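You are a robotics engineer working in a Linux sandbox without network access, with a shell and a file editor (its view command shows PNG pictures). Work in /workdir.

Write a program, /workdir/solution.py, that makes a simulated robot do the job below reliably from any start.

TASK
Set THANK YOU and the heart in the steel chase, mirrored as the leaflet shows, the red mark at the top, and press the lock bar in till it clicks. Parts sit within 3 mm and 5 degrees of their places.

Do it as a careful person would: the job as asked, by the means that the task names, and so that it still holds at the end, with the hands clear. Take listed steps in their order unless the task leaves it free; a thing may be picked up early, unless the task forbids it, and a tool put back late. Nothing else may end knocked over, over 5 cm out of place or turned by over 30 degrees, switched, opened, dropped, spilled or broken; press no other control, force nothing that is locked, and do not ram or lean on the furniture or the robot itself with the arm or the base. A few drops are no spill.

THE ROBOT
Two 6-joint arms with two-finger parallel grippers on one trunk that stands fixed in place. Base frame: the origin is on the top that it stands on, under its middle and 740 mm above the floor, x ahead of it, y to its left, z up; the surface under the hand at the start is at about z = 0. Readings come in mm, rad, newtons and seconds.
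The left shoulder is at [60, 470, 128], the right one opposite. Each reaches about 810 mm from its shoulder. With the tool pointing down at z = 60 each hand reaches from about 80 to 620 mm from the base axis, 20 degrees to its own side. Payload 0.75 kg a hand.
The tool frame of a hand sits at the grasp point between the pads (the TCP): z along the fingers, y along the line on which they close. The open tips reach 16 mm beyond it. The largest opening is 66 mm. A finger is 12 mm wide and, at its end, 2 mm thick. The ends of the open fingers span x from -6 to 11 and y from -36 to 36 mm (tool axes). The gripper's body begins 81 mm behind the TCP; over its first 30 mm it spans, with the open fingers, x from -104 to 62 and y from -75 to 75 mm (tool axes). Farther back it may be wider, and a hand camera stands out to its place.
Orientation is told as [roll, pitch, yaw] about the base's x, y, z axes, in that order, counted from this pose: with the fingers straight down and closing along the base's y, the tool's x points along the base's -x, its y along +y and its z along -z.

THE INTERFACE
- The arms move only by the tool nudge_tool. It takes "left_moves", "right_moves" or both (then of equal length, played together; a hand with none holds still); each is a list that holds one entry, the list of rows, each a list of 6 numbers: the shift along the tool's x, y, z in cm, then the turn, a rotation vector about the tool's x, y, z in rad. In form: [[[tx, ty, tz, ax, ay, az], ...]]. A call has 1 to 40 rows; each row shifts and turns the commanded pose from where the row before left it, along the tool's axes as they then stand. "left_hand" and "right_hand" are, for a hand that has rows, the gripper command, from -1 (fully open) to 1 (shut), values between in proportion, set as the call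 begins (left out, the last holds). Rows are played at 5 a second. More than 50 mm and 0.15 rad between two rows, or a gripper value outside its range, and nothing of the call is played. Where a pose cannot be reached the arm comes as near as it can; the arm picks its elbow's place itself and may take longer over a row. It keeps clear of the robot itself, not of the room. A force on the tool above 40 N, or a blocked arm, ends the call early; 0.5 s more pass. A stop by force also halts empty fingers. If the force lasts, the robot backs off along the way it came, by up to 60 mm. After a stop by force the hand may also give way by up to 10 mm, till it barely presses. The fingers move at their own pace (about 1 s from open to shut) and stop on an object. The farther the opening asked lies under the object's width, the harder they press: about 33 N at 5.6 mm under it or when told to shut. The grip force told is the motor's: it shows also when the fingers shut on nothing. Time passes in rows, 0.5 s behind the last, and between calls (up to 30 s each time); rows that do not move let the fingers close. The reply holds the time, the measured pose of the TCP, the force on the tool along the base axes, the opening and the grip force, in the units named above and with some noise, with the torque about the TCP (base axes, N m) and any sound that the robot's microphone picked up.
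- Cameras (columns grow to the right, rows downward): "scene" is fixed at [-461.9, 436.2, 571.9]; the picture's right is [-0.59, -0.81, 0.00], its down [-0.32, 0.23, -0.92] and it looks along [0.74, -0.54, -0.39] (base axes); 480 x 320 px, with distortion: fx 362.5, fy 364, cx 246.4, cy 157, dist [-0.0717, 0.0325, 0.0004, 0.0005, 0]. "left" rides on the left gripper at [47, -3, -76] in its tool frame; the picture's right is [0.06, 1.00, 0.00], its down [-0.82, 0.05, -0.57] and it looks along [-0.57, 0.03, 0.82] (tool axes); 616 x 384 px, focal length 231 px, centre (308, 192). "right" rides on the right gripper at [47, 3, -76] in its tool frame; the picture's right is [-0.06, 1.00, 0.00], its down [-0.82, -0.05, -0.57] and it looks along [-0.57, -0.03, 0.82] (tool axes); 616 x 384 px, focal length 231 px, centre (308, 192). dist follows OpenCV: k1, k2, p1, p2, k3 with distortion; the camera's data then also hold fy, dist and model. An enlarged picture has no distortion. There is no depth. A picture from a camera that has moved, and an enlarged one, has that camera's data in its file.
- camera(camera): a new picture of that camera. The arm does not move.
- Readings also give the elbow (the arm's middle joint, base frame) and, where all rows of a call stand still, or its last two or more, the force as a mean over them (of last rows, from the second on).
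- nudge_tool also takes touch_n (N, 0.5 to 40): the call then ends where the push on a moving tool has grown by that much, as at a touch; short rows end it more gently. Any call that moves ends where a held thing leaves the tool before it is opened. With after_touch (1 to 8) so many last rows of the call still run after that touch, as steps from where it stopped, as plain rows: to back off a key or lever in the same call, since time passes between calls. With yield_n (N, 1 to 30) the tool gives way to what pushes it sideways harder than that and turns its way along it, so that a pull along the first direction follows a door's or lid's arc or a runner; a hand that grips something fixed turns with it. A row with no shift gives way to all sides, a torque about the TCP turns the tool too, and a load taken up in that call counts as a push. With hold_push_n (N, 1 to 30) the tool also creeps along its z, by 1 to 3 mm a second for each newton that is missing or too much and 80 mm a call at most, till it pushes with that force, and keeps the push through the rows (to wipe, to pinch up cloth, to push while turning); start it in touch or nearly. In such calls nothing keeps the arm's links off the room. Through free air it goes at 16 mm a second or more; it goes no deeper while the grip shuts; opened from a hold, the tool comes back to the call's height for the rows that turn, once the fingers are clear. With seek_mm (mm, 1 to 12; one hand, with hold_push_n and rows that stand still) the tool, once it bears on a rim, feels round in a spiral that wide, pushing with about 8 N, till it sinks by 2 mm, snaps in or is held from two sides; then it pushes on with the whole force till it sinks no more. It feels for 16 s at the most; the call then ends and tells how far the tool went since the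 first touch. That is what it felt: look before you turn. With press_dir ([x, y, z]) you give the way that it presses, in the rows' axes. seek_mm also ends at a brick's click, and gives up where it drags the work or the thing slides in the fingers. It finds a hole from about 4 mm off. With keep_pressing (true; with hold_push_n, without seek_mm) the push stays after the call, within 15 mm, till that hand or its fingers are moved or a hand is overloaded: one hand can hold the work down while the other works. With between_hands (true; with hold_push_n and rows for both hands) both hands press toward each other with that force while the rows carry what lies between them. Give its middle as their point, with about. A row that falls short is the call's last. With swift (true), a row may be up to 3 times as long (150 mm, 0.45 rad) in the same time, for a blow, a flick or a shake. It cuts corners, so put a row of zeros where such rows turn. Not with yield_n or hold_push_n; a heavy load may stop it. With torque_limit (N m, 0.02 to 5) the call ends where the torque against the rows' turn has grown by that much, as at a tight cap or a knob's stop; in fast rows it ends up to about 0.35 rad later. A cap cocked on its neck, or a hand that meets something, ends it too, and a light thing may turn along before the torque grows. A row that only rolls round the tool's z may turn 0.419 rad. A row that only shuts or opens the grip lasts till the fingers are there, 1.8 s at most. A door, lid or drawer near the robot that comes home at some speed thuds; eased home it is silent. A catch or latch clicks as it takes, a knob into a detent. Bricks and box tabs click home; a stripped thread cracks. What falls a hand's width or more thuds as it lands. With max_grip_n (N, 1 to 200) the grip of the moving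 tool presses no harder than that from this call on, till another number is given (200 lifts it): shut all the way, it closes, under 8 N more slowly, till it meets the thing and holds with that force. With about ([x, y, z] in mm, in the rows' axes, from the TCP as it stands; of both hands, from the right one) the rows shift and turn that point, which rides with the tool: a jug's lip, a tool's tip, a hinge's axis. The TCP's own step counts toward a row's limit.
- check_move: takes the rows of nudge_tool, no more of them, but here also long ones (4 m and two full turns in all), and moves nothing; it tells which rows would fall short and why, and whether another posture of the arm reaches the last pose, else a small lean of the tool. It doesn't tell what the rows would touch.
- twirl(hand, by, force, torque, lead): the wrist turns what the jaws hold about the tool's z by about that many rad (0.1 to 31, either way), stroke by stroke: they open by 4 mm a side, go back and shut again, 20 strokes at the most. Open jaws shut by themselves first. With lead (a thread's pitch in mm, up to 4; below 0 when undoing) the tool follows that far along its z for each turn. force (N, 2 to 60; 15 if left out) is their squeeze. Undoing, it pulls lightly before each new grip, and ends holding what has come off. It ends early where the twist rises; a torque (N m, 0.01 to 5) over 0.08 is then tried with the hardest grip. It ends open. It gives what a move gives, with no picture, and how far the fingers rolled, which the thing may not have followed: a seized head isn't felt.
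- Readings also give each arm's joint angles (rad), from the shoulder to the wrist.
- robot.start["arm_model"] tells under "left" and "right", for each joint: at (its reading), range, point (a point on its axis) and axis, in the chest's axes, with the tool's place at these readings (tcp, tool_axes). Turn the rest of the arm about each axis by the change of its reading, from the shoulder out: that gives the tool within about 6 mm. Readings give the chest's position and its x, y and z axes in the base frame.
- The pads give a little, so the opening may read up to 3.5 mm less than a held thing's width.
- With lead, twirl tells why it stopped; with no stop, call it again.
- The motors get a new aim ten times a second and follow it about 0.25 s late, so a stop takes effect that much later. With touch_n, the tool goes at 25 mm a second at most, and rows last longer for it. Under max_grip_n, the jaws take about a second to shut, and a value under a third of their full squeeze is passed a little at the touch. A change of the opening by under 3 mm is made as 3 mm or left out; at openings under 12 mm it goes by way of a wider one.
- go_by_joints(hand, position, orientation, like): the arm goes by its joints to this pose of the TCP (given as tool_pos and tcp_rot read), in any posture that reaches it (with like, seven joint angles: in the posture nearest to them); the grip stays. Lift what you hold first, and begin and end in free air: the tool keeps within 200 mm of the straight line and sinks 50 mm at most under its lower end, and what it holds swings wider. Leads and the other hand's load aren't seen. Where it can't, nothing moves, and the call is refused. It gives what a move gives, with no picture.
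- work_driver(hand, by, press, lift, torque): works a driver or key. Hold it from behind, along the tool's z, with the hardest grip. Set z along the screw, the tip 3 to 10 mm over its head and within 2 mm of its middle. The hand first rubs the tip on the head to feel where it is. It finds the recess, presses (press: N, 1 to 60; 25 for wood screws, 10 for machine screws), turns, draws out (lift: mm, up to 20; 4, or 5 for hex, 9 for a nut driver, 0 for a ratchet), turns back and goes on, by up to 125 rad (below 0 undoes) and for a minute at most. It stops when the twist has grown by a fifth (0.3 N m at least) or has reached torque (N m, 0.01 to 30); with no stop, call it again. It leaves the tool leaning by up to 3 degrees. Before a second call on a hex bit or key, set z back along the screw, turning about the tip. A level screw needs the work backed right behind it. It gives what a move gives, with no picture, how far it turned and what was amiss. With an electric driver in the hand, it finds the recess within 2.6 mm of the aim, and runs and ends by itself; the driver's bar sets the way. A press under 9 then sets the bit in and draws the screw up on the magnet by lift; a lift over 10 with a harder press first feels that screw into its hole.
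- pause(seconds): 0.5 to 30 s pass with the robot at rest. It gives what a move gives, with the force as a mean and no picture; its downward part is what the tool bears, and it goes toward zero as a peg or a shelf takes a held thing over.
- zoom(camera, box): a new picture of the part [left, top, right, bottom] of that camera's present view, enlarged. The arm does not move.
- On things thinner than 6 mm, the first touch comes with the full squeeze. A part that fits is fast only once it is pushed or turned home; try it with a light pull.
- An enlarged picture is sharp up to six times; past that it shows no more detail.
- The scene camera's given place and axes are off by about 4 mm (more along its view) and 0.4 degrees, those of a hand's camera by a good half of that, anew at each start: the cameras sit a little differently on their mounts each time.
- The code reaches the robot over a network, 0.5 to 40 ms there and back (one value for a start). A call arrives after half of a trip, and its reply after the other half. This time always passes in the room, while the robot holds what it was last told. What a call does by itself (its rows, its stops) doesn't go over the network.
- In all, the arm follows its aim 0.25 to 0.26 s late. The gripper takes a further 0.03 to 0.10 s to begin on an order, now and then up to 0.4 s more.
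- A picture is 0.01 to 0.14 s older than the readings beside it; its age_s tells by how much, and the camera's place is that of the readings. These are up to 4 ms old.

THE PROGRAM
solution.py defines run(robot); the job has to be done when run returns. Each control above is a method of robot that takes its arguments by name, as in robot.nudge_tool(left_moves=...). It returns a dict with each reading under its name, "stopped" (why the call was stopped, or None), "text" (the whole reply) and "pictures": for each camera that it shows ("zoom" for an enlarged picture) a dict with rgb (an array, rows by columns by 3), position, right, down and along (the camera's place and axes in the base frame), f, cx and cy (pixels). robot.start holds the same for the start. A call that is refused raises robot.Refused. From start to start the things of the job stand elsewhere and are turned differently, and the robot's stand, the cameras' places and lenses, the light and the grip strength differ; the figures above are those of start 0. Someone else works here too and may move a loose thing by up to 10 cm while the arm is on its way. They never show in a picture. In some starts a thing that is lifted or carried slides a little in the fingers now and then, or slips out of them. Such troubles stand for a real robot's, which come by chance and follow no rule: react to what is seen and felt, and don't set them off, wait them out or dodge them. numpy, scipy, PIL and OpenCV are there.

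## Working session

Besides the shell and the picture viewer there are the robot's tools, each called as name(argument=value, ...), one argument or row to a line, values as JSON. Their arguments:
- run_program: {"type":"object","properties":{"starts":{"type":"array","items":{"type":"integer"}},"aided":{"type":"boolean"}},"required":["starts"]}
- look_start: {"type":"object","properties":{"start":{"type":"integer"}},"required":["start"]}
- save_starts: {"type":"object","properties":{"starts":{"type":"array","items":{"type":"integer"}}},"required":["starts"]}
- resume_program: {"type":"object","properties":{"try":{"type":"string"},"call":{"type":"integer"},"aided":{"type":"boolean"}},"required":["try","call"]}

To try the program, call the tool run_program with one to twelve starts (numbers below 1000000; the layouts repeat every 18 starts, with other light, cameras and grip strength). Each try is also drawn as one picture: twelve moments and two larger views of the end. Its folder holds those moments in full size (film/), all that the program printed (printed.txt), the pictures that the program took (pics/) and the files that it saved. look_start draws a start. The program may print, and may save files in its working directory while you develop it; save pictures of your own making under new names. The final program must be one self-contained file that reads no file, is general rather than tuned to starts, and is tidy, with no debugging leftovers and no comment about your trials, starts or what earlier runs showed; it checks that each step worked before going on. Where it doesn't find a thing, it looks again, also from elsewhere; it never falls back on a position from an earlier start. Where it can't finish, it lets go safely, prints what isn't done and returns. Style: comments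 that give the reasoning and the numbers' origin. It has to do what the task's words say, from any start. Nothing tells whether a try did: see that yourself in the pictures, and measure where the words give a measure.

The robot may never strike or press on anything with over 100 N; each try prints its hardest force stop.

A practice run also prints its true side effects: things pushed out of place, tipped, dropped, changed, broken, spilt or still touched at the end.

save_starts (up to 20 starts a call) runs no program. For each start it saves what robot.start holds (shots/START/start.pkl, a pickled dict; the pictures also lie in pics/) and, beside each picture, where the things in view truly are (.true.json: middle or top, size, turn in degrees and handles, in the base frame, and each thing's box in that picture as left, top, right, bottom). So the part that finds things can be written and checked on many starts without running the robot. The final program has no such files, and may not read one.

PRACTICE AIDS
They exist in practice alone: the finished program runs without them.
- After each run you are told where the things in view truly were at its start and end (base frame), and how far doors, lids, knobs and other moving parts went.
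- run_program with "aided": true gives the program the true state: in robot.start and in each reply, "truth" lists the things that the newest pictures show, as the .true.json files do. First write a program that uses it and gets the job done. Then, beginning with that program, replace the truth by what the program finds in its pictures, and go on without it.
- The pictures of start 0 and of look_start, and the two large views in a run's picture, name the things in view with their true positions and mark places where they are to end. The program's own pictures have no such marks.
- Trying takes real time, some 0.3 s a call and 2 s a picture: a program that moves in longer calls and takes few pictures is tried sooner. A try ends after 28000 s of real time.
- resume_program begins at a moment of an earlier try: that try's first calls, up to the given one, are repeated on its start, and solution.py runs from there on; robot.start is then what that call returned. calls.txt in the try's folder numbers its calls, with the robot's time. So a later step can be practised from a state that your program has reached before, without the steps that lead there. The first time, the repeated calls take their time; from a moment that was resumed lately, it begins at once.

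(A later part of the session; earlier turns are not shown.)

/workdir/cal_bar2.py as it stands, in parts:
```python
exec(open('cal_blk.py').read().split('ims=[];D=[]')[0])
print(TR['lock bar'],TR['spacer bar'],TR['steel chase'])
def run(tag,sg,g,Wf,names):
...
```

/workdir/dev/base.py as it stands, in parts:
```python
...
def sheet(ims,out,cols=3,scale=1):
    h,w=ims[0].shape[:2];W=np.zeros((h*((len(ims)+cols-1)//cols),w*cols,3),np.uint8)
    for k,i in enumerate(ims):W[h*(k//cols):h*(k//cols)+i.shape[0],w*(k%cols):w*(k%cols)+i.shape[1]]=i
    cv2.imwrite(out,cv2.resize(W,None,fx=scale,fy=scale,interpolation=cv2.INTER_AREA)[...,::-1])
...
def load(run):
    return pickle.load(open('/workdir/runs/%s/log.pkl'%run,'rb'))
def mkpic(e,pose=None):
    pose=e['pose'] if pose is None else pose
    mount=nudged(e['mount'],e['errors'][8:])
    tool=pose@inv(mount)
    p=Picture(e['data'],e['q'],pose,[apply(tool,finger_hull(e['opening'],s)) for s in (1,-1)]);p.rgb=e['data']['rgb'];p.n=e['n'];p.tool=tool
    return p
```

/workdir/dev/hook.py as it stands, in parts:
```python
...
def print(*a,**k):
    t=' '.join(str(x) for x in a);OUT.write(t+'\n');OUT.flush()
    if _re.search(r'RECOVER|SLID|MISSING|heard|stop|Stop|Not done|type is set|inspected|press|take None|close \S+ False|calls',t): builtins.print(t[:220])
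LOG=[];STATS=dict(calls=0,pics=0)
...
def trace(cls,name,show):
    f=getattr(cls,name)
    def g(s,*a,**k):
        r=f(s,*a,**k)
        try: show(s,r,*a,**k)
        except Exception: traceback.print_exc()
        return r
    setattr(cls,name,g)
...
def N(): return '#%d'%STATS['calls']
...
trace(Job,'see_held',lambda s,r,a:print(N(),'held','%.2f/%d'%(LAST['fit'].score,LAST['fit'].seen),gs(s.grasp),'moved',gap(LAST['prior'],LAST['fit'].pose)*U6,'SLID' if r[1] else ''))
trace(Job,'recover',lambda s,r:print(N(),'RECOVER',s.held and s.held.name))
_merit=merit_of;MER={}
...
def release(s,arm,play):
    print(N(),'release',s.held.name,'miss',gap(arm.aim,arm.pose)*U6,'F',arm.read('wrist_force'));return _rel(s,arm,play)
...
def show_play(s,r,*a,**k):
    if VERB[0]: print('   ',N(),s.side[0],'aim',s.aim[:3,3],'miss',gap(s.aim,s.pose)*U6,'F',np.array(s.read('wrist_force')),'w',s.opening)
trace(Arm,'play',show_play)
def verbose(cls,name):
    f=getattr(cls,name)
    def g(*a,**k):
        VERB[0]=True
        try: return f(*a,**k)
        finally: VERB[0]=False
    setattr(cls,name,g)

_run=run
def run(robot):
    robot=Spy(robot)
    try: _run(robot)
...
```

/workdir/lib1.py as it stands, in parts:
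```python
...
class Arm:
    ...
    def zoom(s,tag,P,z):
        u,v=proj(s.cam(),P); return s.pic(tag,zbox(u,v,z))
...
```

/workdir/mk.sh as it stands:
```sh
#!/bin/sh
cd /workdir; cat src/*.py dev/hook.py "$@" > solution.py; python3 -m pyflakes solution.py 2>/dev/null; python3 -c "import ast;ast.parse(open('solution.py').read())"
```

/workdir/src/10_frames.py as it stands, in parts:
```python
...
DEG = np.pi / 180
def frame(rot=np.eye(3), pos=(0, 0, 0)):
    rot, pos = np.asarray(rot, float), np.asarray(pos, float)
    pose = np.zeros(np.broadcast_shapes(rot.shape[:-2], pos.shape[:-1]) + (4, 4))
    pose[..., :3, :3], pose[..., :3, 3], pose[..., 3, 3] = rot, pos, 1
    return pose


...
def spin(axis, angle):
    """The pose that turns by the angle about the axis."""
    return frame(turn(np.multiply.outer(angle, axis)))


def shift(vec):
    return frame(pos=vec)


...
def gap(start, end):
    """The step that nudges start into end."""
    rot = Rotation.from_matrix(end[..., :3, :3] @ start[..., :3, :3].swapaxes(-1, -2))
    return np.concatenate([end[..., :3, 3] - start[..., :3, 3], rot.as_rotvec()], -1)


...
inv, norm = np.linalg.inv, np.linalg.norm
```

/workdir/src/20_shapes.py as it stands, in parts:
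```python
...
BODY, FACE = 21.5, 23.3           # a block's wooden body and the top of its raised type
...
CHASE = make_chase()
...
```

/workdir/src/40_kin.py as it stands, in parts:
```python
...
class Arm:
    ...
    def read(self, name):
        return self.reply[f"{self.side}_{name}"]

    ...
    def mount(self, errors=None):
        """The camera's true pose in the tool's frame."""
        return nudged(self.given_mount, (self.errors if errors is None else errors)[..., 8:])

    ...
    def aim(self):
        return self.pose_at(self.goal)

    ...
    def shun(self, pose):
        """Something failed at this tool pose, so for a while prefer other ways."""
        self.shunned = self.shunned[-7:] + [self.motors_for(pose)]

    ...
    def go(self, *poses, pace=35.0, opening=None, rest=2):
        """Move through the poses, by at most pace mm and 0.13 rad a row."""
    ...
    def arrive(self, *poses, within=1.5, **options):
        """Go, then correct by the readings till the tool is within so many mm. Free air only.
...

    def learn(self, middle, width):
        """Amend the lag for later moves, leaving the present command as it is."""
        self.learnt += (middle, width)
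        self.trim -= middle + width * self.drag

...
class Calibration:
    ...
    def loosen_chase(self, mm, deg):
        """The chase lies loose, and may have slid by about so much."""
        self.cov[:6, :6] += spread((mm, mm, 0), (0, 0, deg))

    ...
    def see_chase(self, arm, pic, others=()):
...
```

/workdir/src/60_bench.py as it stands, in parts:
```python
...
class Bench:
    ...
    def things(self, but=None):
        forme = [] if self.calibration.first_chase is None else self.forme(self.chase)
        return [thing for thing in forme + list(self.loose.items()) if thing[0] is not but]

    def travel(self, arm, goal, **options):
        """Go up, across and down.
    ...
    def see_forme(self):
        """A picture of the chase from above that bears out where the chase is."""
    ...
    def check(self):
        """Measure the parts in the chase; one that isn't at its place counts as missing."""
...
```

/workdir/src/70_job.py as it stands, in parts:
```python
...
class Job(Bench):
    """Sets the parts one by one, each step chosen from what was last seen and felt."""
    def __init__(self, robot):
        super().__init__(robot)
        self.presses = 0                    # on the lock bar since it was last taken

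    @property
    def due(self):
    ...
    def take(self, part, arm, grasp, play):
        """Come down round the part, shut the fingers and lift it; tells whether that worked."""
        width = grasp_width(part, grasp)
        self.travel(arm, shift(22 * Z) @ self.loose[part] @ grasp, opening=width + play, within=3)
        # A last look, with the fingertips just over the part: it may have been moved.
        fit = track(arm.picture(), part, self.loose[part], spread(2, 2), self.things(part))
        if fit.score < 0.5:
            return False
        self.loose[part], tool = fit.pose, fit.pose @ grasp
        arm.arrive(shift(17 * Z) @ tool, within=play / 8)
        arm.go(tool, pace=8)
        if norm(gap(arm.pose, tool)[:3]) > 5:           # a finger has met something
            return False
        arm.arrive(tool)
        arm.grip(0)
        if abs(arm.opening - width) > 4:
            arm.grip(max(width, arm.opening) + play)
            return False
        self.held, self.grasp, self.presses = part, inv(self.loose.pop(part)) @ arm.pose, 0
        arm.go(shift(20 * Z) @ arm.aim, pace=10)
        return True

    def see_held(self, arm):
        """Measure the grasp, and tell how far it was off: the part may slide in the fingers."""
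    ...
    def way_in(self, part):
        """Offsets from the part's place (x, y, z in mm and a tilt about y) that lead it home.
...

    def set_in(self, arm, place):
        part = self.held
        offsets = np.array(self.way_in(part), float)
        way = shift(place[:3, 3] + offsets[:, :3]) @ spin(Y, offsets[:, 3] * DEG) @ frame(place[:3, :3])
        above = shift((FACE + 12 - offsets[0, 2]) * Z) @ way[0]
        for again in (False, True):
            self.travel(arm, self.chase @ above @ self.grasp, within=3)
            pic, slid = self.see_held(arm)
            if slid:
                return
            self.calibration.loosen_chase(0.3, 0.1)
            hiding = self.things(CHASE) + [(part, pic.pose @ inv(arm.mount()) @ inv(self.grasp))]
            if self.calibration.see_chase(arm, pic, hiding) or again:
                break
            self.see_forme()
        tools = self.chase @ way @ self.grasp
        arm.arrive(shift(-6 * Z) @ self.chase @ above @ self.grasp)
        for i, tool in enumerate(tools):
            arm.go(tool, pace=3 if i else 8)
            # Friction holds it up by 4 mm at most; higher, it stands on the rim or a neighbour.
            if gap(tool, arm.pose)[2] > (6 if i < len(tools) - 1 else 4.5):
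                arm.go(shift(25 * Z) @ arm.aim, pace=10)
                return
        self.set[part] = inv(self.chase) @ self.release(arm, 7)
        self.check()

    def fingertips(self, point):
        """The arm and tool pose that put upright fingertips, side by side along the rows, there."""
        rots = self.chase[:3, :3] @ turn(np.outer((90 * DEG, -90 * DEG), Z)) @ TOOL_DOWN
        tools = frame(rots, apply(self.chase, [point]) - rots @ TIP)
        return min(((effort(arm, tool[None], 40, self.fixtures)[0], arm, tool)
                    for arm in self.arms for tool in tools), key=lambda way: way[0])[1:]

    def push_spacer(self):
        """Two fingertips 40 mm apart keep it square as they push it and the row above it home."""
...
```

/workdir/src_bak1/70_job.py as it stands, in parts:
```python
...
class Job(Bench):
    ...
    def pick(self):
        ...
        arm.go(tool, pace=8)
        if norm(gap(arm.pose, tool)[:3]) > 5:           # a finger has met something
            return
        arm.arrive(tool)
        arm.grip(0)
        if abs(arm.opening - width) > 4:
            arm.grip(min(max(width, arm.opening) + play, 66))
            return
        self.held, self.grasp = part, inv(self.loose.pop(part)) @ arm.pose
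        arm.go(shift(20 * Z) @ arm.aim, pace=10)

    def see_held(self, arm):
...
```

```bash
cd /workdir && ls runs | tail -20; sed -n 1,70p runs/015_start18/trace.txt | cut -c1-200; sed -n 160,185p runs/015_start18/calls.txt | cut -c1-200; cat dev/exp4.py; cat dev/show.py
```

```text
008_start9
009_start0
010_start0
011_start1
011_start2
011_start3
011_start4
012_start2
012_start3
013_start3
014_start12
014_start15
014_start4
014_start9
015_start18
015_start19
015_start23
015_start24
015_start25
015_start26
 #1 cal left fingers True 1.00/123 innov [ 3.7  2.4 -1.3 -0.1 -0.  -0. ] 
 #4 cal right fingers True 1.00/118 innov [-3.1 -0.8  4.9  0.1  0.  -0.1] 
 #10 cal left chase True 0.91/1065 innov [-3.2 -0.5 -4.8  0.3 -2.2 -0.4] chase [284.4  -0.7   8.9] y-91.1 t0.0
 #12 cal left chase True 0.91/1008 innov [ 1.3  0.2  1.5  0.2 -0.2  0.2] chase [286.4  -4.1   8.9] y-91.1 t0.0
 #14 cal left chase True 0.86/1059 innov [ 2.6 -0.6  2.2 -0.5 -0.8  0.2] chase [284.8  -0.5   9. ] y-89.5 t0.0
 #22 cal right chase True 0.88/1068 innov [ 1.6 -4.5 -5.5 -0.8 -0.5  2.1] chase [285.1   0.2   8.9] y-89.0 t0.0
 #26 cal right chase True 0.83/1050 innov [ 0.9  1.5  1.2 -0.2 -0.  -0.2] chase [282.9  -0.6   8.8] y-89.5 t0.0
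#73 located O[266, 127, 17] t0 Y[217, 102, 16] t0 N[487, 163, 22] t0 K[275, -178, 16] t0 he[115, 35, 9] t3 sp[447, 51, 17] t0 U[225, -277, 14] t0 H[321, -213, 18] t0 lo[419, -223, 16] t94 T[224, 279, 
#73 plan T 2.1 left final tip [ 0.   0.  15.2] lean 7.5 cl [0.0, 1.0, 0.0]
#76 close T True [225.1 278.9  19.7] y-16.3 t0.5 TRUE [228.0, 280.0, 21.0] y-17 t0
#83 take ('T', 'tip [ 1.  -0.2 14.4] lean 7.7 cl [-0.0, 1.0, -0.0]') 30.7 last fit 0.99 [ 0.4 -0.   0.3 -0.  -0.3  0.2]
#85 held 0.85/187 tip [ 0.9 -0.4 13.6] lean 7.2 cl [0.01, 1.0, -0.01] moved [ 0.3 -0.2  0.8 -0.5 -0.3  0.4] 
#90 release T miss [-0.3  1.8  1.7 -0.1  0.1 -0. ] F [4.1, -6.0, 1.9]
#94 check 1 T 1.11 [ 1.   0.8 -0.1] 
#94 plan H 0.5 right final tip [ 0.   0.  15.2] lean 7.5 cl [0.0, 1.0, 0.0]
#97 close H True [ 322.5 -214.6   20.7] y38.2 t0.2 TRUE [325.0, -214.0, 21.0] y38 t0
#106 take ('H', 'tip [-0.8  1.  14.7] lean 7.7 cl [-0.0, 1.0, 0.01]') 30.7 last fit 1.00 [-0.   0.4 -0.7  0.1  0.   0.3]
#108 held 0.88/261 tip [-1.2  0.1 14.1] lean 8.0 cl [0.0, 1.0, -0.0] moved [ 1.  -0.4  0.7 -0.3 -0.3  0.1] 
#112 release H miss [-2.4  1.6  1.5  0.1  0.3  0.2] F [-1.2, 0.1, 2.5]
#116 check 2 H 0.96 [ 1.  1. -0.] 
#116 plan A 0.2 right final tip [ 0.   0.  15.2] lean 7.5 cl [-0.0, -1.0, -0.0]
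#119 close A True [ 318.5 -376.4   19.2] y-25.9 t0.6 TRUE [320.0, -376.0, 21.0] y-26 t0
#126 take ('A', 'tip [-0.3  1.3 14.7] lean 7.4 cl [0.01, -1.0, -0.0]') 30.7 last fit 0.95 [ 0.2  0.1  0.1 -0.5  0.  -0.2]
#128 held 0.93/247 tip [ 1.3 -0.3 14.3] lean 7.6 cl [-0.0, -1.0, -0.01] moved [ 1.4  1.5  0.4 -0.3  0.5  0.4] 
#133 release A miss [-1.7  2.5  1.1  0.4  0.1 -0.2] F [2.9, 4.3, 9.5]
#137 check 3 A 1.05 [ 0.8  0.7 -0.1] 
#137 plan N 0.4 left final tip [ 0.   0.  15.2] lean 7.5 cl [-0.0, -1.0, -0.0]
#140 close N True [487.1 164.1  22.2] y-164.8 t0.6 TRUE [489.0, 164.0, 21.0] y-165 t0
#147 take ('N', 'tip [ 0.2 -0.3 15.3] lean 7.4 cl [0.01, -1.0, -0.0]') 30.7 last fit 0.95 [ 0.3 -0.   0.1 -0.3 -0.3 -0. ]
#149 held 0.89/268 tip [ 0.7  0.4 15.8] lean 7.6 cl [0.0, -1.0, -0.01] moved [ 0.7 -0.5 -0.5  0.1 -0.2  0.2] 
#153 release N miss [-0.2  0.6  1.   0.2  0.2 -0.1] F [-0.5, 0.0, 8.3]
#157 check 4 N 0.92 [0.6 0.9 0.1] 
#157 plan K 1.1 right final tip [ 0.   0.  15.8] lean 15.0 cl [0.0, 1.0, 0.0]
#160 close K True [ 274.4 -177.6   19.7] y-8.7 t1.1 TRUE [277.0, -178.0, 21.0] y-9 t0
#167 take ('K', 'tip [ 0.8  1.6 14.9] lean 14.9 cl [0.0, 1.0, 0.01]') 30.7 last fit 0.95 [ 0.9 -0.3 -0.2 -0.2 -1.7  0.2]
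#171 held 0.95/252 tip [ 0.9  0.4 14.8] lean 13.6 cl [-0.0, 1.0, 0.02] moved [ 1.   0.4  0.1  1.3  0.8 -0.1] 
#180 held 0.90/252 tip [ 1.   0.3 15. ] lean 12.5 cl [-0.0, 1.0, 0.02] moved [ 0.   0.4 -0.2  1.1 -0.  -0.1] 
#185 held 0.94/252 tip [ 0.9  0.3 15. ] lean 13.3 cl [0.0, 1.0, 0.02] moved [ 0.  -0.3  0.  -0.8 -0.1  0.2] 
#192 held 0.91/252 tip [ 1.1  0.4 15.2] lean 11.5 cl [-0.0, 1.0, 0.02] moved [-0.1  0.6 -0.1  1.8  0.3 -0.1] 
#197 held 0.95/252 tip [ 0.9  0.3 14.8] lean 13.5 cl [0.0, 1.0, 0.02] moved [ 0.2 -0.6  0.3 -2.  -0.4  0.1] 
#203 held 0.93/252 tip [ 0.9  0.3 14.8] lean 13.6 cl [0.0, 1.0, 0.02] moved [ 0.  -0.   0.1 -0.1 -0.   0. ] 
#213 held 0.94/252 tip [ 0.9  0.3 14.7] lean 13.7 cl [0.0, 1.0, 0.02] moved [-0.  -0.   0.  -0.1  0.1 -0.1] 
#220 held 0.89/252 tip [ 1.1  0.4 15.1] lean 11.7 cl [-0.0, 1.0, 0.02] moved [-0.1  0.7 -0.3  2.1  0.4 -0.1] 
#225 held 0.93/252 tip [ 0.9  0.3 14.7] lean 13.8 cl [-0.0, 1.0, 0.02] moved [ 0.2 -0.7  0.3 -2.2 -0.5  0.1] 
#233 held 0.93/252 tip [ 0.9  0.4 14.8] lean 13.6 cl [-0.0, 1.0, 0.02] moved [-0.   0.1 -0.   0.2  0.1 -0. ] 
#240 held 0.95/252 tip [ 1.   0.3 14.8] lean 13.1 cl [0.0, 1.0, 0.02] moved [ 0.   0.2 -0.   0.5 -0.1  0. ] 
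#247 held 0.93/252 tip [ 1.   0.4 14.9] lean 13.0 cl [-0.0, 1.0, 0.02] moved [-0.1  0.  -0.1  0.2  0.1 -0.1] 
#255 held 0.93/252 tip [ 0.9  0.4 14.9] lean 13.6 cl [-0.0, 1.0, 0.02] moved [ 0.  -0.2 -0.  -0.6 -0.   0. ] 
#262 held 0.93/252 tip [ 1.   0.3 14.8] lean 12.9 cl [0.0, 1.0, 0.02] moved [ 0.   0.3  0.1  0.6 -0.1  0.1] 
#268 held 0.93/252 tip [ 1.   0.3 14.8] lean 13.2 cl [-0.0, 1.0, 0.02] moved [-0.  -0.1  0.  -0.2  0.  -0. ] 
#276 held 0.95/252 tip [ 0.9  0.4 14.8] lean 13.6 cl [-0.0, 1.0, 0.02] moved [-0.  -0.2 -0.1 -0.4  0.  -0. ] 
#283 held 0.94/250 tip [ 0.9  0.3 14.7] lean 13.7 cl [0.0, 1.0, 0.02] moved [ 0.1 -0.   0.1 -0.1 -0.1  0.1] 
#290 held 0.95/252 tip [ 0.9  0.3 14.7] lean 13.8 cl [-0.0, 1.0, 0.01] moved [-0.  -0.   0.1 -0.1 -0.  -0.1] 
#295 held 0.94/252 tip [ 0.9  0.3 14.6] lean 13.9 cl [-0.0, 1.0, 0.01] moved [ 0.   0.   0.1 -0.  -0.  -0. ] 
#303 held 0.92/252 tip [ 0.9  0.3 14.6] lean 14.0 cl [-0.0, 1.0, 0.01] moved [ 0.1 -0.1  0.  -0.2 -0.4  0. ] 
#309 held 0.94/252 tip [ 0.9  0.4 14.5] lean 13.9 cl [-0.0, 1.0, 0.01] moved [-0.1  0.1  0.1  0.1  0.1 -0.1] 
#317 held 0.94/252 tip [ 0.9  0.3 14.8] lean 14.1 cl [0.0, 1.0, 0.01] moved [ 0.  -0.1 -0.2 -0.2  0.1  0.2] 
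#322 held 0.91/252 tip [ 0.9  0.4 14.5] lean 14.2 cl [-0.0, 1.0, 0.01] moved [-0.1  0.1  0.3 -0.   0.1 -0.2] 
#329 held 0.94/252 tip [ 0.9  0.4 14.7] lean 14.2 cl [-0.0, 1.0, 0.02] moved [ 0.  -0.1 -0.3 -0.1  0.1  0.2] 
#334 held 0.92/252 tip [ 0.9  0.3 14.6] lean 14.2 cl [-0.0, 1.0, 0.02] moved [-0.   0.   0.1  0.   0.   0. ] 
#340 held 0.90/252 tip [ 0.9  0.4 14.6] lean 14.1 cl [-0.0, 1.0, 0.02] moved [-0.   0.1  0.1  0.1  0.1 -0. ] 
#346 held 0.91/252 tip [ 0.9  0.4 14.5] lean 14.3 cl [-0.0, 1.0, 0.02] moved [-0.  -0.1  0.  -0.2 -0.  -0.1] 
#353 held 0.92/250 tip [ 0.9  0.4 14.4] lean 14.7 cl [-0.0, 1.0, 0.02] moved [ 0.  -0.1  0.1 -0.4  0.   0.1] 
#360 held 0.91/250 tip [ 0.9  0.4 14.5] lean 14.3 cl [0.0, 1.0, 0.02] moved [-0.   0.1 -0.   0.4  0.1  0. ] 
#366 held 0.90/250 tip [ 0.9  0.4 14.5] lean 14.0 cl [-0.0, 1.0, 0.02] moved [-0.1  0.1 -0.   0.3  0.2 -0.1] 
#371 held 0.88/250 tip [ 0.9  0.4 14.2] lean 14.9 cl [0.0, 1.0, 0.02] moved [ 0.  -0.3  0.3 -0.9 -0.1  0.1] 
#379 held 0.90/250 tip [ 0.9  0.4 14.2] lean 14.8 cl [-0.0, 1.0, 0.02] moved [-0.   0.  -0.   0.1 -0.  -0.1] 
#384 held 0.86/250 tip [ 0.8  0.4 14.4] lean 15.0 cl [0.0, 1.0, 0.02] moved [ 0.  -0.1 -0.1 -0.2 -0.   0.1] 
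#389 held 0.87/250 tip [ 0.9  0.4 14.2] lean 15.0 cl [0.0, 1.0, 0.02] moved [-0.   0.   0.1 -0.   0.  -0.1] 
#395 held 0.89/250 tip [ 0.9  0.4 14.2] lean 15.1 cl [-0.0, 1.0, 0.02] moved [ 0.  -0.   0.1 -0.1 -0.  -0.1] 
160 447.7 s zoom
161 452.1 s nudge_tool
162 452.2 s camera
163 453.4 s nudge_tool
164 454.9 s nudge_tool
165 456.1 s nudge_tool
166 458.2 s nudge_tool
167 459.8 s nudge_tool
168 465.5 s nudge_tool
169 466.7 s nudge_tool
170 467.8 s nudge_tool
171 467.8 s camera
172 469.1 s nudge_tool
173 470.3 s nudge_tool
174 471.4 s nudge_tool
175 472.8 s nudge_tool
176 474.3 s nudge_tool
177 476.2 s nudge_tool
178 477.8 s nudge_tool
179 481.6 s nudge_tool
180 481.6 s camera
181 482.9 s nudge_tool
182 484.2 s nudge_tool
183 485.8 s nudge_tool
184 489.6 s nudge_tool
185 489.6 s camera
def run(robot):
    robot=Spy(robot)
    try:
        robot.start=dict(robot.start)
        if 'arm_model' not in robot.start or set(robot.start['pictures'])<{'left','right'}:
            print('start keys',list(robot.start),list(robot.start.get('pictures',{})))
        pics={h:robot.camera(camera=h)['pictures'][h] for h in ('left','right')}
        robot.start['pictures']=pics
        b=Bench(robot);b.begin()
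        for p in PARTS: b.poses[p]=b.chase@shift((0.5,1,0))@p.places[0]
        arm,tool=b.fingertips(LOCK.places[0,:3,3]+(0,0.5,39),14)
        VERB[0]=True
        b.travel(arm,shift(15*Z)@tool,opening=14)
        arm.arrive(shift(3*Z)@tool,pace=10)
        for f in (4,8,12,16,20,25,30):
            t=arm.press(f);print(f,gap(tool,arm.pose)*U6,arm.read('wrist_force'),arm.reply['stopped'])
            if 'click' in t: print(t);print({k:v for k,v in arm.reply.items() if k not in('pictures','truth','text')});break
        arm.go(shift(40*Z)@tool)
        b.check()
        b.park(b.working)
    except Exception: traceback.print_exc()
    dump()
# show.py run name first last : fits of a part in the logged pictures
exec(open('/workdir/dev/base.py').read())
L=load(sys.argv[1]);part=P[sys.argv[2]];a,b=int(sys.argv[3]),int(sys.argv[4])
ims=[]
for e in L:
    if e['kind']!='pic' or not a<=e['n']<=b: continue
    n=e['n'];F=[f for f in L if f['kind']=='fit' and f['n']==n and f['name']==part.name]
    p=mkpic(e);im=p.rgb.copy()
    def s(M): return '%s y%.0f t%.0f'%(apply(M,[part.middle])[0].round(),yaw(M),tilt(M))
    print(n,[('%.2f'%f['score'],s(f['pose']),'prior',s(f['prior'])) for f in F[:1]],[('%.2f'%m,s(f.pose)) for m,_,f in detect(p,[part],on_bench)[:2]])
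    if F: f=max(F,key=lambda f:f['score']);p.pose=f['cam'];overlay(im,p,part,f['pose'])
    cv2.putText(im,str(n),(5,375),0,0.7,(255,255,255),2);ims.append(im)
sheet(ims[:6],'pics/a.png',2)
```

```bash
cd /workdir && cat dev/base.py && python3 - <<'E'
exec(open('/workdir/dev/base.py').read())
L=load('015_start18')
ims=[]
for e in L:
    if e['kind']=='pic' and e['n'] in (157,171,180,185,192,213):
        p=mkpic(e);im=p.rgb.copy();cv2.putText(im,str(e['n']),(5,375),0,0.7,(255,255,255),2);ims.append(im)
        t=e['truth'];print(e['n'],{k:(v['centre'],v['yaw'],v['tilt']) for k,v in t.items() if k in('letter n block','letter k block','letter t block','chase','steel chase')})
sheet(ims,'pics/a.png',2)
E
```

```text
import glob,pickle,time,sys,os
for f in sorted(glob.glob('/workdir/src/*.py')): exec(compile(open(f).read(),f,'exec'))
np.set_printoptions(suppress=True,linewidth=200,precision=2)
P={p.name:p for p in PARTS}
TN={('letter %s block'%p.name.lower() if len(p.name)==1 else {'heart':'heart block','spacer':'spacer bar'}.get(p.name,p.name)):p for p in PARTS}
def camT(c): return frame(squared(np.stack([c['right'],c['down'],c['along']],1)),c['position'])
def overlay(im,pic,shape,pose,others=(),col=(255,255,0),label=None):
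    e=edges_in_view(pic,shape,pose,others)
    if not len(e): return im
    for d in (-.33,0,.33):
        px=pic.project(apply(pose,e[:,:3]+d*shape.spacing*e[:,3:6]))
        for x,y in np.round(px).astype(int):
            if 0<=x<im.shape[1] and 0<=y<im.shape[0]: im[y,x]=col
    if label: cv2.putText(im,label,(int(np.clip(px[:,0].max(),0,540)),int(np.clip(px[:,1].min(),10,380))),0,0.4,col,1)
    return im
def maskline(im,pic):
    cs,_=cv2.findContours(pic.mask,cv2.RETR_LIST,cv2.CHAIN_APPROX_NONE);cv2.drawContours(im,cs,-1,(255,0,255),1);return im
def sheet(ims,out,cols=3,scale=1):
    h,w=ims[0].shape[:2];W=np.zeros((h*((len(ims)+cols-1)//cols),w*cols,3),np.uint8)
    for k,i in enumerate(ims):W[h*(k//cols):h*(k//cols)+i.shape[0],w*(k%cols):w*(k%cols)+i.shape[1]]=i
    cv2.imwrite(out,cv2.resize(W,None,fx=scale,fy=scale,interpolation=cv2.INTER_AREA)[...,::-1])
def yaw(M): return np.degrees(np.arctan2(M[1,0],M[0,0]))
def tilt(M): return np.degrees(np.arccos(np.clip(M[2,2],-1,1)))
def load(run):
    return pickle.load(open('/workdir/runs/%s/log.pkl'%run,'rb'))
def mkpic(e,pose=None):
    pose=e['pose'] if pose is None else pose
    mount=nudged(e['mount'],e['errors'][8:])
    tool=pose@inv(mount)
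    p=Picture(e['data'],e['q'],pose,[apply(tool,finger_hull(e['opening'],s)) for s in (1,-1)]);p.rgb=e['data']['rgb'];p.n=e['n'];p.tool=tool
    return p
157 {'letter n block': ([319.0, 22.0, 27.0], 90.0, 0), 'letter k block': ([277.0, -178.0, 21.0], -9.0, 0), 'steel chase': ([285.0, 0.0, 18.0], -90.0, 0), 'letter t block': ([319.0, -47.0, 27.0], -90.0, 0)}
171 {'letter n block': ([319.0, 22.0, 27.0], 90.0, 0), 'letter k block': ([316.0, 48.0, 61.0], -90.0, 1), 'steel chase': ([285.0, 0.0, 18.0], -90.0, 0), 'letter t block': ([319.0, -47.0, 27.0], -90.0, 0)}
180 {'letter n block': ([314.0, 36.0, 31.0], 73.0, 19), 'letter k block': ([314.0, 46.0, 62.0], -90.0, 1), 'steel chase': ([285.0, 0.0, 18.0], -90.0, 0), 'letter t block': ([319.0, -46.0, 27.0], -90.0, 0)}
185 {'letter n block': ([312.0, 37.0, 27.0], 73.0, 0), 'letter k block': ([315.0, 48.0, 62.0], -90.0, 1), 'steel chase': ([285.0, 0.0, 18.0], -90.0, 0), 'letter t block': ([319.0, -46.0, 27.0], -90.0, 0)}
192 {'letter n block': ([313.0, 38.0, 27.0], 73.0, 0), 'letter k block': ([315.0, 46.0, 62.0], -90.0, 1), 'steel chase': ([285.0, 0.0, 18.0], -90.0, 0), 'letter t block': ([319.0, -46.0, 27.0], -90.0, 0)}
213 {'letter n block': ([313.0, 39.0, 27.0], 74.0, 0), 'letter k block': ([316.0, 48.0, 62.0], -90.0, 1), 'steel chase': ([285.0, 0.0, 18.0], -90.0, 0), 'letter t block': ([319.0, -46.0, 27.0], -90.0, 0)}
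```

View /workdir/pics/a.png

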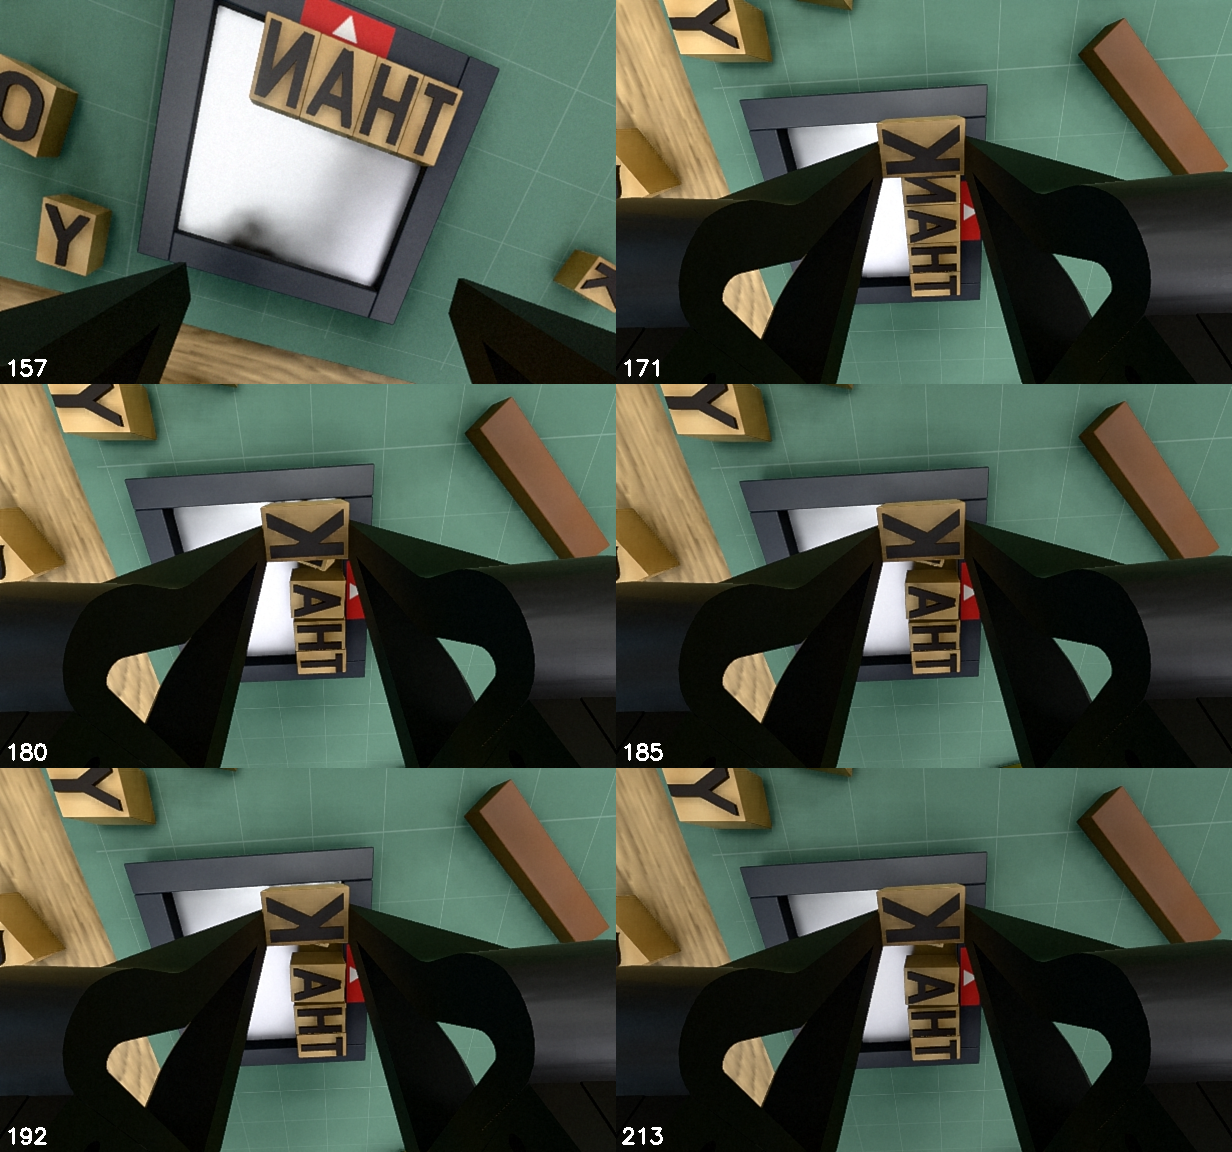

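```bash
cd /workdir && python3 - <<'E'
s=open('dev/hook.py').read()
s=s.replace("""
_run=run
def run(robot):""","""
verbose(Job,'set_in');verbose(Job,'push_spacer')
_run=run
def run(robot):""")
s=s.replace("""'w',s.opening)""","""'w',s.opening)""")
open('dev/hook.py','w').write(s)
open('dev/stop190.py','w').write('''
_si=Job.set_in
def set_in(s,arm,place):
    if STATS['calls']>176: raise SystemError('dev stop')
    _si(s,arm,place)
Job.set_in=set_in
''')
E
./mk.sh dev/stop190.py
```

```text
(no output)
```

run_program(
  starts=[18],
  aided=true,
)

```text
start 18: the program ran to its end; ended at 515 s after 200 calls; force stops 0; side effects: ty reglet is still touched; picture: runs/016_start18/film.png
truly, at the start (base frame, mm): letter h block middle [325.0, -214.0, 21.0], turned 38.0 degrees; letter a block middle [320.0, -376.0, 21.0], turned -26.0 degrees; letter n block middle [489.0, 164.0, 21.0], turned -165.0 degrees; letter k block middle [277.0, -178.0, 21.0], turned -9.0 degrees; letter o block middle [269.0, 127.0, 21.0], turned 78.0 degrees; heart block middle [118.0, 35.0, 12.0], turned 108.0 degrees; spacer bar middle [449.0, 52.0, 16.0], turned -45.0 degrees; lock bar middle [422.0, -225.0, 16.0], turned 16.0 degrees; steel chase middle [285.0, 0.0, 18.0], turned -90.0 degrees; wood type board middle [360.0, 0.0, 5.0], turned -90.0 degrees; wood type leaflet middle [637.0, 0.0, 133.0], turned -90.0 degrees
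truly, at the end (base frame, mm): letter a block middle [318.0, -3.0, 27.0], turned -90.0 degrees; letter n block middle [319.0, 21.0, 27.0], turned 90.0 degrees; heart block middle [118.0, 35.0, 12.0], turned 108.0 degrees; spacer bar middle [447.0, 53.0, 33.0], turned -45.0 degrees; lock bar middle [422.0, -225.0, 16.0], turned 16.0 degrees; wood type board middle [360.0, 0.0, 5.0], turned -90.0 degrees; steel chase middle [285.0, 0.0, 18.0], turned -90.0 degrees; wood type leaflet middle [637.0, 0.0, 133.0], turned -90.0 degrees; squishy toy middle [300.0, -741.0, 186.0]; coin dish middle [450.0, -760.0, 167.0], turned 0.0 degrees; club box leaflet middle [851.0, 10.0, 133.0], turned 90.0 degrees; stamp carousel board middle [150.0, 0.0, -239.0], turned -90.0 degrees
Traceback (most recent call last):
  File "solution.py", line 1815, in run
    try: _run(robot)
         ~~~~^^^^^^^
  File "solution.py", line 1707, in run
    job.work()
    ~~~~~~~~^^
  File "solution.py", line 1678, in work
    if self.step():
       ~~~~~~~~~^^
  File "solution.py", line 1657, in step
    self.deliver()
    ~~~~~~~~~~~~^^
  File "solution.py", line 1540, in deliver
    self.set_in(arm, plan.goal)
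    ~~~~~~~~~~~^^^^^^^^^^^^^^^^
  File "solution.py", line 1821, in set_in
    if STATS['calls']>176: raise SystemError('dev stop')
                           ^^^^^^^^^^^^^^^^^^^^^^^^^^^^^
SystemError: dev stop
{'calls': 200, 'pics': 53}
```

```bash
cd /workdir && ls runs/015_start18 runs/015_start18/pics | head -30; awk '/^#1[4-9][0-9]|^ +#1[4-9][0-9]/' runs/016_start18/trace.txt | cut -c1-170
```

```text
runs/015_start18:
calls.txt
film
film.png
log.pkl
pics
printed.txt
solution.py
trace.txt

runs/015_start18/pics:
000_left.json
000_left.png
000_right.json
000_right.png
000_scene.json
000_scene.png
001_zoom.json
001_zoom.png
005_zoom.json
005_zoom.png
011_left.json
011_left.png
014_zoom.json
014_zoom.png
017_zoom.json
017_zoom.png
019_zoom.json
019_zoom.png
023_zoom.json
#141 close N True [486.9 164.1  22.3] y15.3 t0.6 TRUE [489.0, 164.0, 21.0] y-165 t0
#150 take ('N', 'tip [ 0.5  1.5 15.2] lean 8.0 cl [-0.0, 1.0, -0.0]') 30.7 last fit 0.94 [ 0.2  0.3  0.1 -0.2 -0.2  0.1]
    #151 l aim [313.   24.   81.7] miss [ 0.3  0.9 -0.6  0.1 -0.1  0.2] F [-0.7  1.1  1.4] w 30.7
#152 held 0.93/273 tip [-0.  -0.3 15.8] lean 8.1 cl [-0.0, 1.0, 0.0] moved [ 1.8 -0.5 -0.6  0.1  0.2 -0.2] 
    #153 l aim [311.1  24.5  76.3] miss [ 0.3  0.1 -1.4  0.1  0.  -0. ] F [ 4.4 -6.9  0.1] w 30.7
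    #154 l aim [311.1  24.5  50. ] miss [-0.6  0.5 -0.9  0.   0.1  0.3] F [-0.6  0.8  1.4] w 30.7
    #155 l aim [318.9  16.9  50. ] miss [-1.8  2.3 -2.2  0.2  0.2  0.2] F [-5.6  6.3  0.1] w 30.7
    #156 l aim [317.6  18.1  46.5] miss [-0.6  1.   1.   0.1  0.1  0.1] F [ 1.4 -1.9  1.3] w 30.7
#156 release N miss [-0.6  1.   1.   0.1  0.1  0.1] F [1.4, -1.9, 1.3]
    #157 l aim [317.6  18.1  46.5] miss [-0.5  0.1  0.6 -0.1  0.1  0.2] F [ 2.3 -4.1  0.9] w 37.8
    #158 l aim [317.6  18.1  76.5] miss [-1.3  1.2 -4.2  0.2  0.3 -0.2] F [ 0.6  0.  -3. ] w 37.8
    #159 l aim [249.9  -6.5 160.7] miss [-0.6 -0.4 -2.8  0.3  0.1  0.1] F [-0.8  4.8 -1.6] w 65.9
#160 check 4 N 0.98 [0.7 0.9 0.2] 
#160 plan K 1.1 right final tip [ 0.   0.  15.8] lean 15.0 cl [0.0, 1.0, 0.0]
#163 close K True [ 274.5 -177.5   19.7] y-8.7 t1.1 TRUE [277.0, -178.0, 21.0] y-9 t0
#171 take ('K', 'tip [ 0.9  0.3 16.7] lean 14.6 cl [-0.0, 1.0, 0.0]') 30.7 last fit 0.90 [ 0.9 -0.1  0.1 -0.1 -0.7  0.1]
    #172 r aim [311.5  40.2  81.3] miss [ 0.   1.  -1.5 -0.1 -0.   0.1] F [0.5 1.6 1.9] w 30.7
#173 held 0.92/256 tip [ 1.2  0.4 16.8] lean 14.3 cl [-0.01, 1.0, 0.01] moved [-0.2  0.5 -0.1  0.4  0.5 -0.3] 
    #174 r aim [311.3  39.7  75.4] miss [ 1.   1.4 -0.2 -0.1  0.   0. ] F [0.5 0.9 2.5] w 30.7
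    #175 r aim [311.3  39.7  75.4] miss [-2.  -0.1 -4.7 -0.4  0.2  0.1] F [ 5.9 10.5 -1.1] w 30.7
    #176 r aim [311.3  39.7  75.4] miss [-1.9 -0.1 -3.3 -0.4  0.2  0.2] F [-1.   0.3 -3.5] w 30.7
    #177 r aim [311.3  39.7  75.4] miss [ 0.9  0.4  1.4  0.  -0.1  0. ] F [ 2.   3.3 -2.8] w 30.7
    #178 r aim [311.3  39.7  62.1] miss [ 1.9 -0.1  3.9  0.7 -0.2  0. ] F [1.1 2.4 2.4] w 30.7
    #179 r aim [311.3  32.   62.1] miss [-0.6  2.5  0.   0.4 -0.1  0.2] F [ 4.7 13.  -2.1] w 30.7
    #180 r aim [311.3  32.   48.6] miss [-0.3  2.8  4.6  1.  -0.2 -0.1] F [-0.5  3.9  3.3] w 30.7
    #181 r aim [319.   32.   48.6] miss [-4.1  2.9  1.   0.5  0.2 -0.1] F [-6.1 -6.5 -0.7] w 30.7
    #182 r aim [317.8  33.2  45.6] miss [-2.6  2.   2.4  0.4  0.2 -0.1] F [-2.1 -2.1  2. ] w 30.7
#182 release K miss [-2.6  2.   2.4  0.4  0.2 -0.1] F [-2.1, -2.1, 2.0]
    #183 r aim [317.8  33.2  45.6] miss [-1.8  2.8  2.2  0.7  0.  -0. ] F [0.5 1.3 2.2] w 37.8
    #184 r aim [317.8  33.2  75.6] miss [-2.  -0.1 -2.9 -0.3  0.3  0.1] F [-0.6 -0.3 -3.5] w 37.8
    #185 r aim [278.4 -28.8 167.6] miss [ 0.1  0.9 -3.4 -0.1  0.3 -0. ] F [3.3 6.9 0.3] w 65.9
#186 check 5 K 0.94 [ 0.4  0.9 -0.1] 
#186 plan spacer 0.8 left final tip [0.  0.  8.3] lean 15.0 cl [-0.0, -1.0, -0.0]
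#189 close spacer True [446.4  51.6  16.6] y135.5 t0.5 TRUE [449.0, 52.0, 16.0] y-45 t0
```

```bash
cd /workdir && cat > solution.py <<'E'
def run(robot):
    s=robot.start
    print({k:v for k,v in s.items() if k.startswith('right_')})
    for cam in ('right','scene'):
        r=robot.camera(camera=cam)
        print([(t['name'],t['centre'],t['yaw'],t['tilt']) for t in r['truth'] if t['name'] in('letter k block','letter n block','letter a block','letter h block','letter t block','steel chase')])
    robot.zoom(camera='right',box=[208,60,408,200])
E
```

```text
(no output)
```

resume_program(
  try="015_start18",
  call=177,
  aided=true,
)

```text
start 18: the program ran to its end; ended at 476 s after 3 calls; force stops 0; side effects: ty k is still touched; ty k does not stay where it was left; picture: runs/017_start18/film.png
truly, at the start (base frame, mm): letter h block middle [325.0, -214.0, 21.0], turned 38.0 degrees; letter a block middle [320.0, -376.0, 21.0], turned -26.0 degrees; letter n block middle [489.0, 164.0, 21.0], turned -165.0 degrees; letter k block middle [277.0, -178.0, 21.0], turned -9.0 degrees; letter o block middle [269.0, 127.0, 21.0], turned 78.0 degrees; heart block middle [118.0, 35.0, 12.0], turned 108.0 degrees; spacer bar middle [449.0, 52.0, 16.0], turned -45.0 degrees; lock bar middle [422.0, -225.0, 16.0], turned 16.0 degrees; steel chase middle [285.0, 0.0, 18.0], turned -90.0 degrees; wood type board middle [360.0, 0.0, 5.0], turned -90.0 degrees; wood type leaflet middle [637.0, 0.0, 133.0], turned -90.0 degrees
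truly, at the end (base frame, mm): letter t block middle [319.0, -47.0, 27.0], turned -90.0 degrees; letter h block middle [319.0, -27.0, 27.0], turned -90.0 degrees; letter a block middle [319.0, -3.0, 27.0], turned -90.0 degrees; letter n block middle [319.0, 21.0, 27.0], turned 90.0 degrees; letter k block middle [315.0, 43.0, 35.0], turned -90.0 degrees; letter y block middle [218.0, 104.0, 21.0], turned -93.0 degrees; letter o block middle [269.0, 127.0, 21.0], turned 78.0 degrees; heart block middle [118.0, 35.0, 12.0], turned 108.0 degrees; spacer bar middle [449.0, 52.0, 16.0], turned -45.0 degrees; lock bar middle [422.0, -225.0, 16.0], turned 16.0 degrees; steel chase middle [285.0, 0.0, 18.0], turned -90.0 degrees; wood type board middle [360.0, 0.0, 5.0], turned -90.0 degrees; wood type leaflet middle [637.0, 0.0, 133.0], turned -90.0 degrees; stamp carousel board middle [150.0, 0.0, -239.0], turned -90.0 degrees
{'right_tool_pos': [314.8, 33.0, 49.7], 'right_tcp_rot': [0.035, 0.23, -1.511], 'right_wrist_force': [1.1, 4.7, 3.9], 'right_mean force': [0.71, 4.3, 3.78], 'right_ft_torque': [-0.07, 0.14, 0.02], 'right_gripper_width': 30.7, 'right_finger_force': 32.8, 'right_joint angles': [1.07, 0.668, 0.0, 1.182, 0.105, 1.079, 2.546], 'right_elbow': [172.2, -266.0, 327.0]}
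[('letter t block', [319.0, -47.0, 27.0], -90.0, 1), ('letter h block', [319.0, -27.0, 27.0], -90.0, 0), ('letter a block', [319.0, -3.0, 27.0], -90.0, 0), ('letter n block', [319.0, 21.0, 27.0], 90.0, 0), ('letter k block', [315.0, 43.0, 35.0], -90.0, 0), ('steel chase', [285.0, 0.0, 18.0], -90.0, 0)]
[('letter t block', [319.0, -47.0, 27.0], -90.0, 1), ('letter h block', [319.0, -27.0, 27.0], -90.0, 0), ('letter a block', [319.0, -3.0, 27.0], -90.0, 0), ('letter n block', [319.0, 21.0, 27.0], 90.0, 0), ('letter k block', [315.0, 43.0, 35.0], -90.0, 0), ('steel chase', [285.0, 0.0, 18.0], -90.0, 0)]
```

```bash
cd /workdir && cp -r src src_bak2 && python3 - <<'E'
s=open('src/70_job.py').read()
a=s.index("    def set_in(self, arm, place):")
b=s.index("    def fingertips(self, point):")
s=s[:a]+'''    def set_in(self, arm, place):
        """Measure grasp and chase from just above, lead the part in, and look at the result."""
        def tool_at(x, y, z, tilt):
            pose = shift(place[:3, 3] + (x, y, z)) @ spin(Y, tilt * DEG) @ frame(place[:3, :3])
            return self.chase @ pose @ self.grasp

        part, way = self.held, self.way_in(self.held)
        x, y, _, tilt = way[0]
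        for again in (False, True):
            self.travel(arm, tool_at(x, y, FACE + 12, tilt), within=3)
            pic, slid = self.see_held(arm)
            if slid:
                return
            self.calibration.loosen_chase(0.3, 0.1)
            hiding = self.things(CHASE) + [(part, pic.pose @ inv(arm.mount()) @ inv(self.grasp))]
            if self.calibration.see_chase(arm, pic, hiding) or again:
                break
            self.see_forme()
        arm.arrive(tool_at(x, y, FACE + 6, tilt))
        for i, (x, y, z, tilt) in enumerate(way):
            high = arm.bear_down(tool_at(x, y, z, tilt), pace=3 if i else 8)
            if high > 4.5:      # it stands on the rim or a neighbour
                # Sideways first: lifted along a neighbour, it would draw that out too.
                eased = tool_at(min(x, -1), min(y, -1), z + high, tilt)
                arm.go(eased, shift(30 * Z) @ eased, pace=10)
                self.jams += 1
                if self.jams > 1:
                    arm.shun(eased)
                break
        else:
            self.set[part] = inv(self.chase) @ self.release(arm, 7)
        self.check()

'''+s[b:]
s=s.replace('''        self.presses = 0                    # on the lock bar since it was last taken
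''','''        self.presses = 0                    # on the lock bar since it was last taken
        self.jams = 0                       # how often the held part has stuck on its way in
''')
s=s.replace('''        self.held, self.grasp, self.presses = part, inv(self.loose.pop(part)) @ arm.pose, 0
''','''        self.held, self.grasp = part, inv(self.loose.pop(part)) @ arm.pose
        self.presses = self.jams = 0
''')
open('src/70_job.py','w').write(s)
s=open('src/40_kin.py').read()
s=s.replace('''    def learn(self, middle, width):''','''    def bear_down(self, pose, pace):
        """Go to a pose that may be in touch with things; tells how high over it the tool stays.

        Friction alone can hold the soft arm up by 6 mm. A command as much deeper overcomes that.
        """
        self.go(pose, pace=pace)
        high = gap(pose, self.pose)[2]
        if high > 4:
            self.go(shift(-min(high, 8) * Z) @ pose, pace=3)
        return gap(pose, self.pose)[2]

    def learn(self, middle, width):''')
open('src/40_kin.py','w').write(s)
s=open('dev/hook.py').read()
s=s.replace("trace(Job,'recover'","trace(Arm,'bear_down',lambda s,r,p,**k:(r>3.5 or s.aim[2,3]<p[2,3]-1) and print(N(),'BORE deeper %.1f left %.1f'%(p[2,3]-s.aim[2,3],r),s.read('wrist_force')))\ntrace(Job,'recover'")
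s=s.replace("r'RECOVER|","r'BORE deeper [1-9]|RECOVER|")
open('dev/hook.py','w').write(s)
E
./mk.sh
```

```text
(no output)
```

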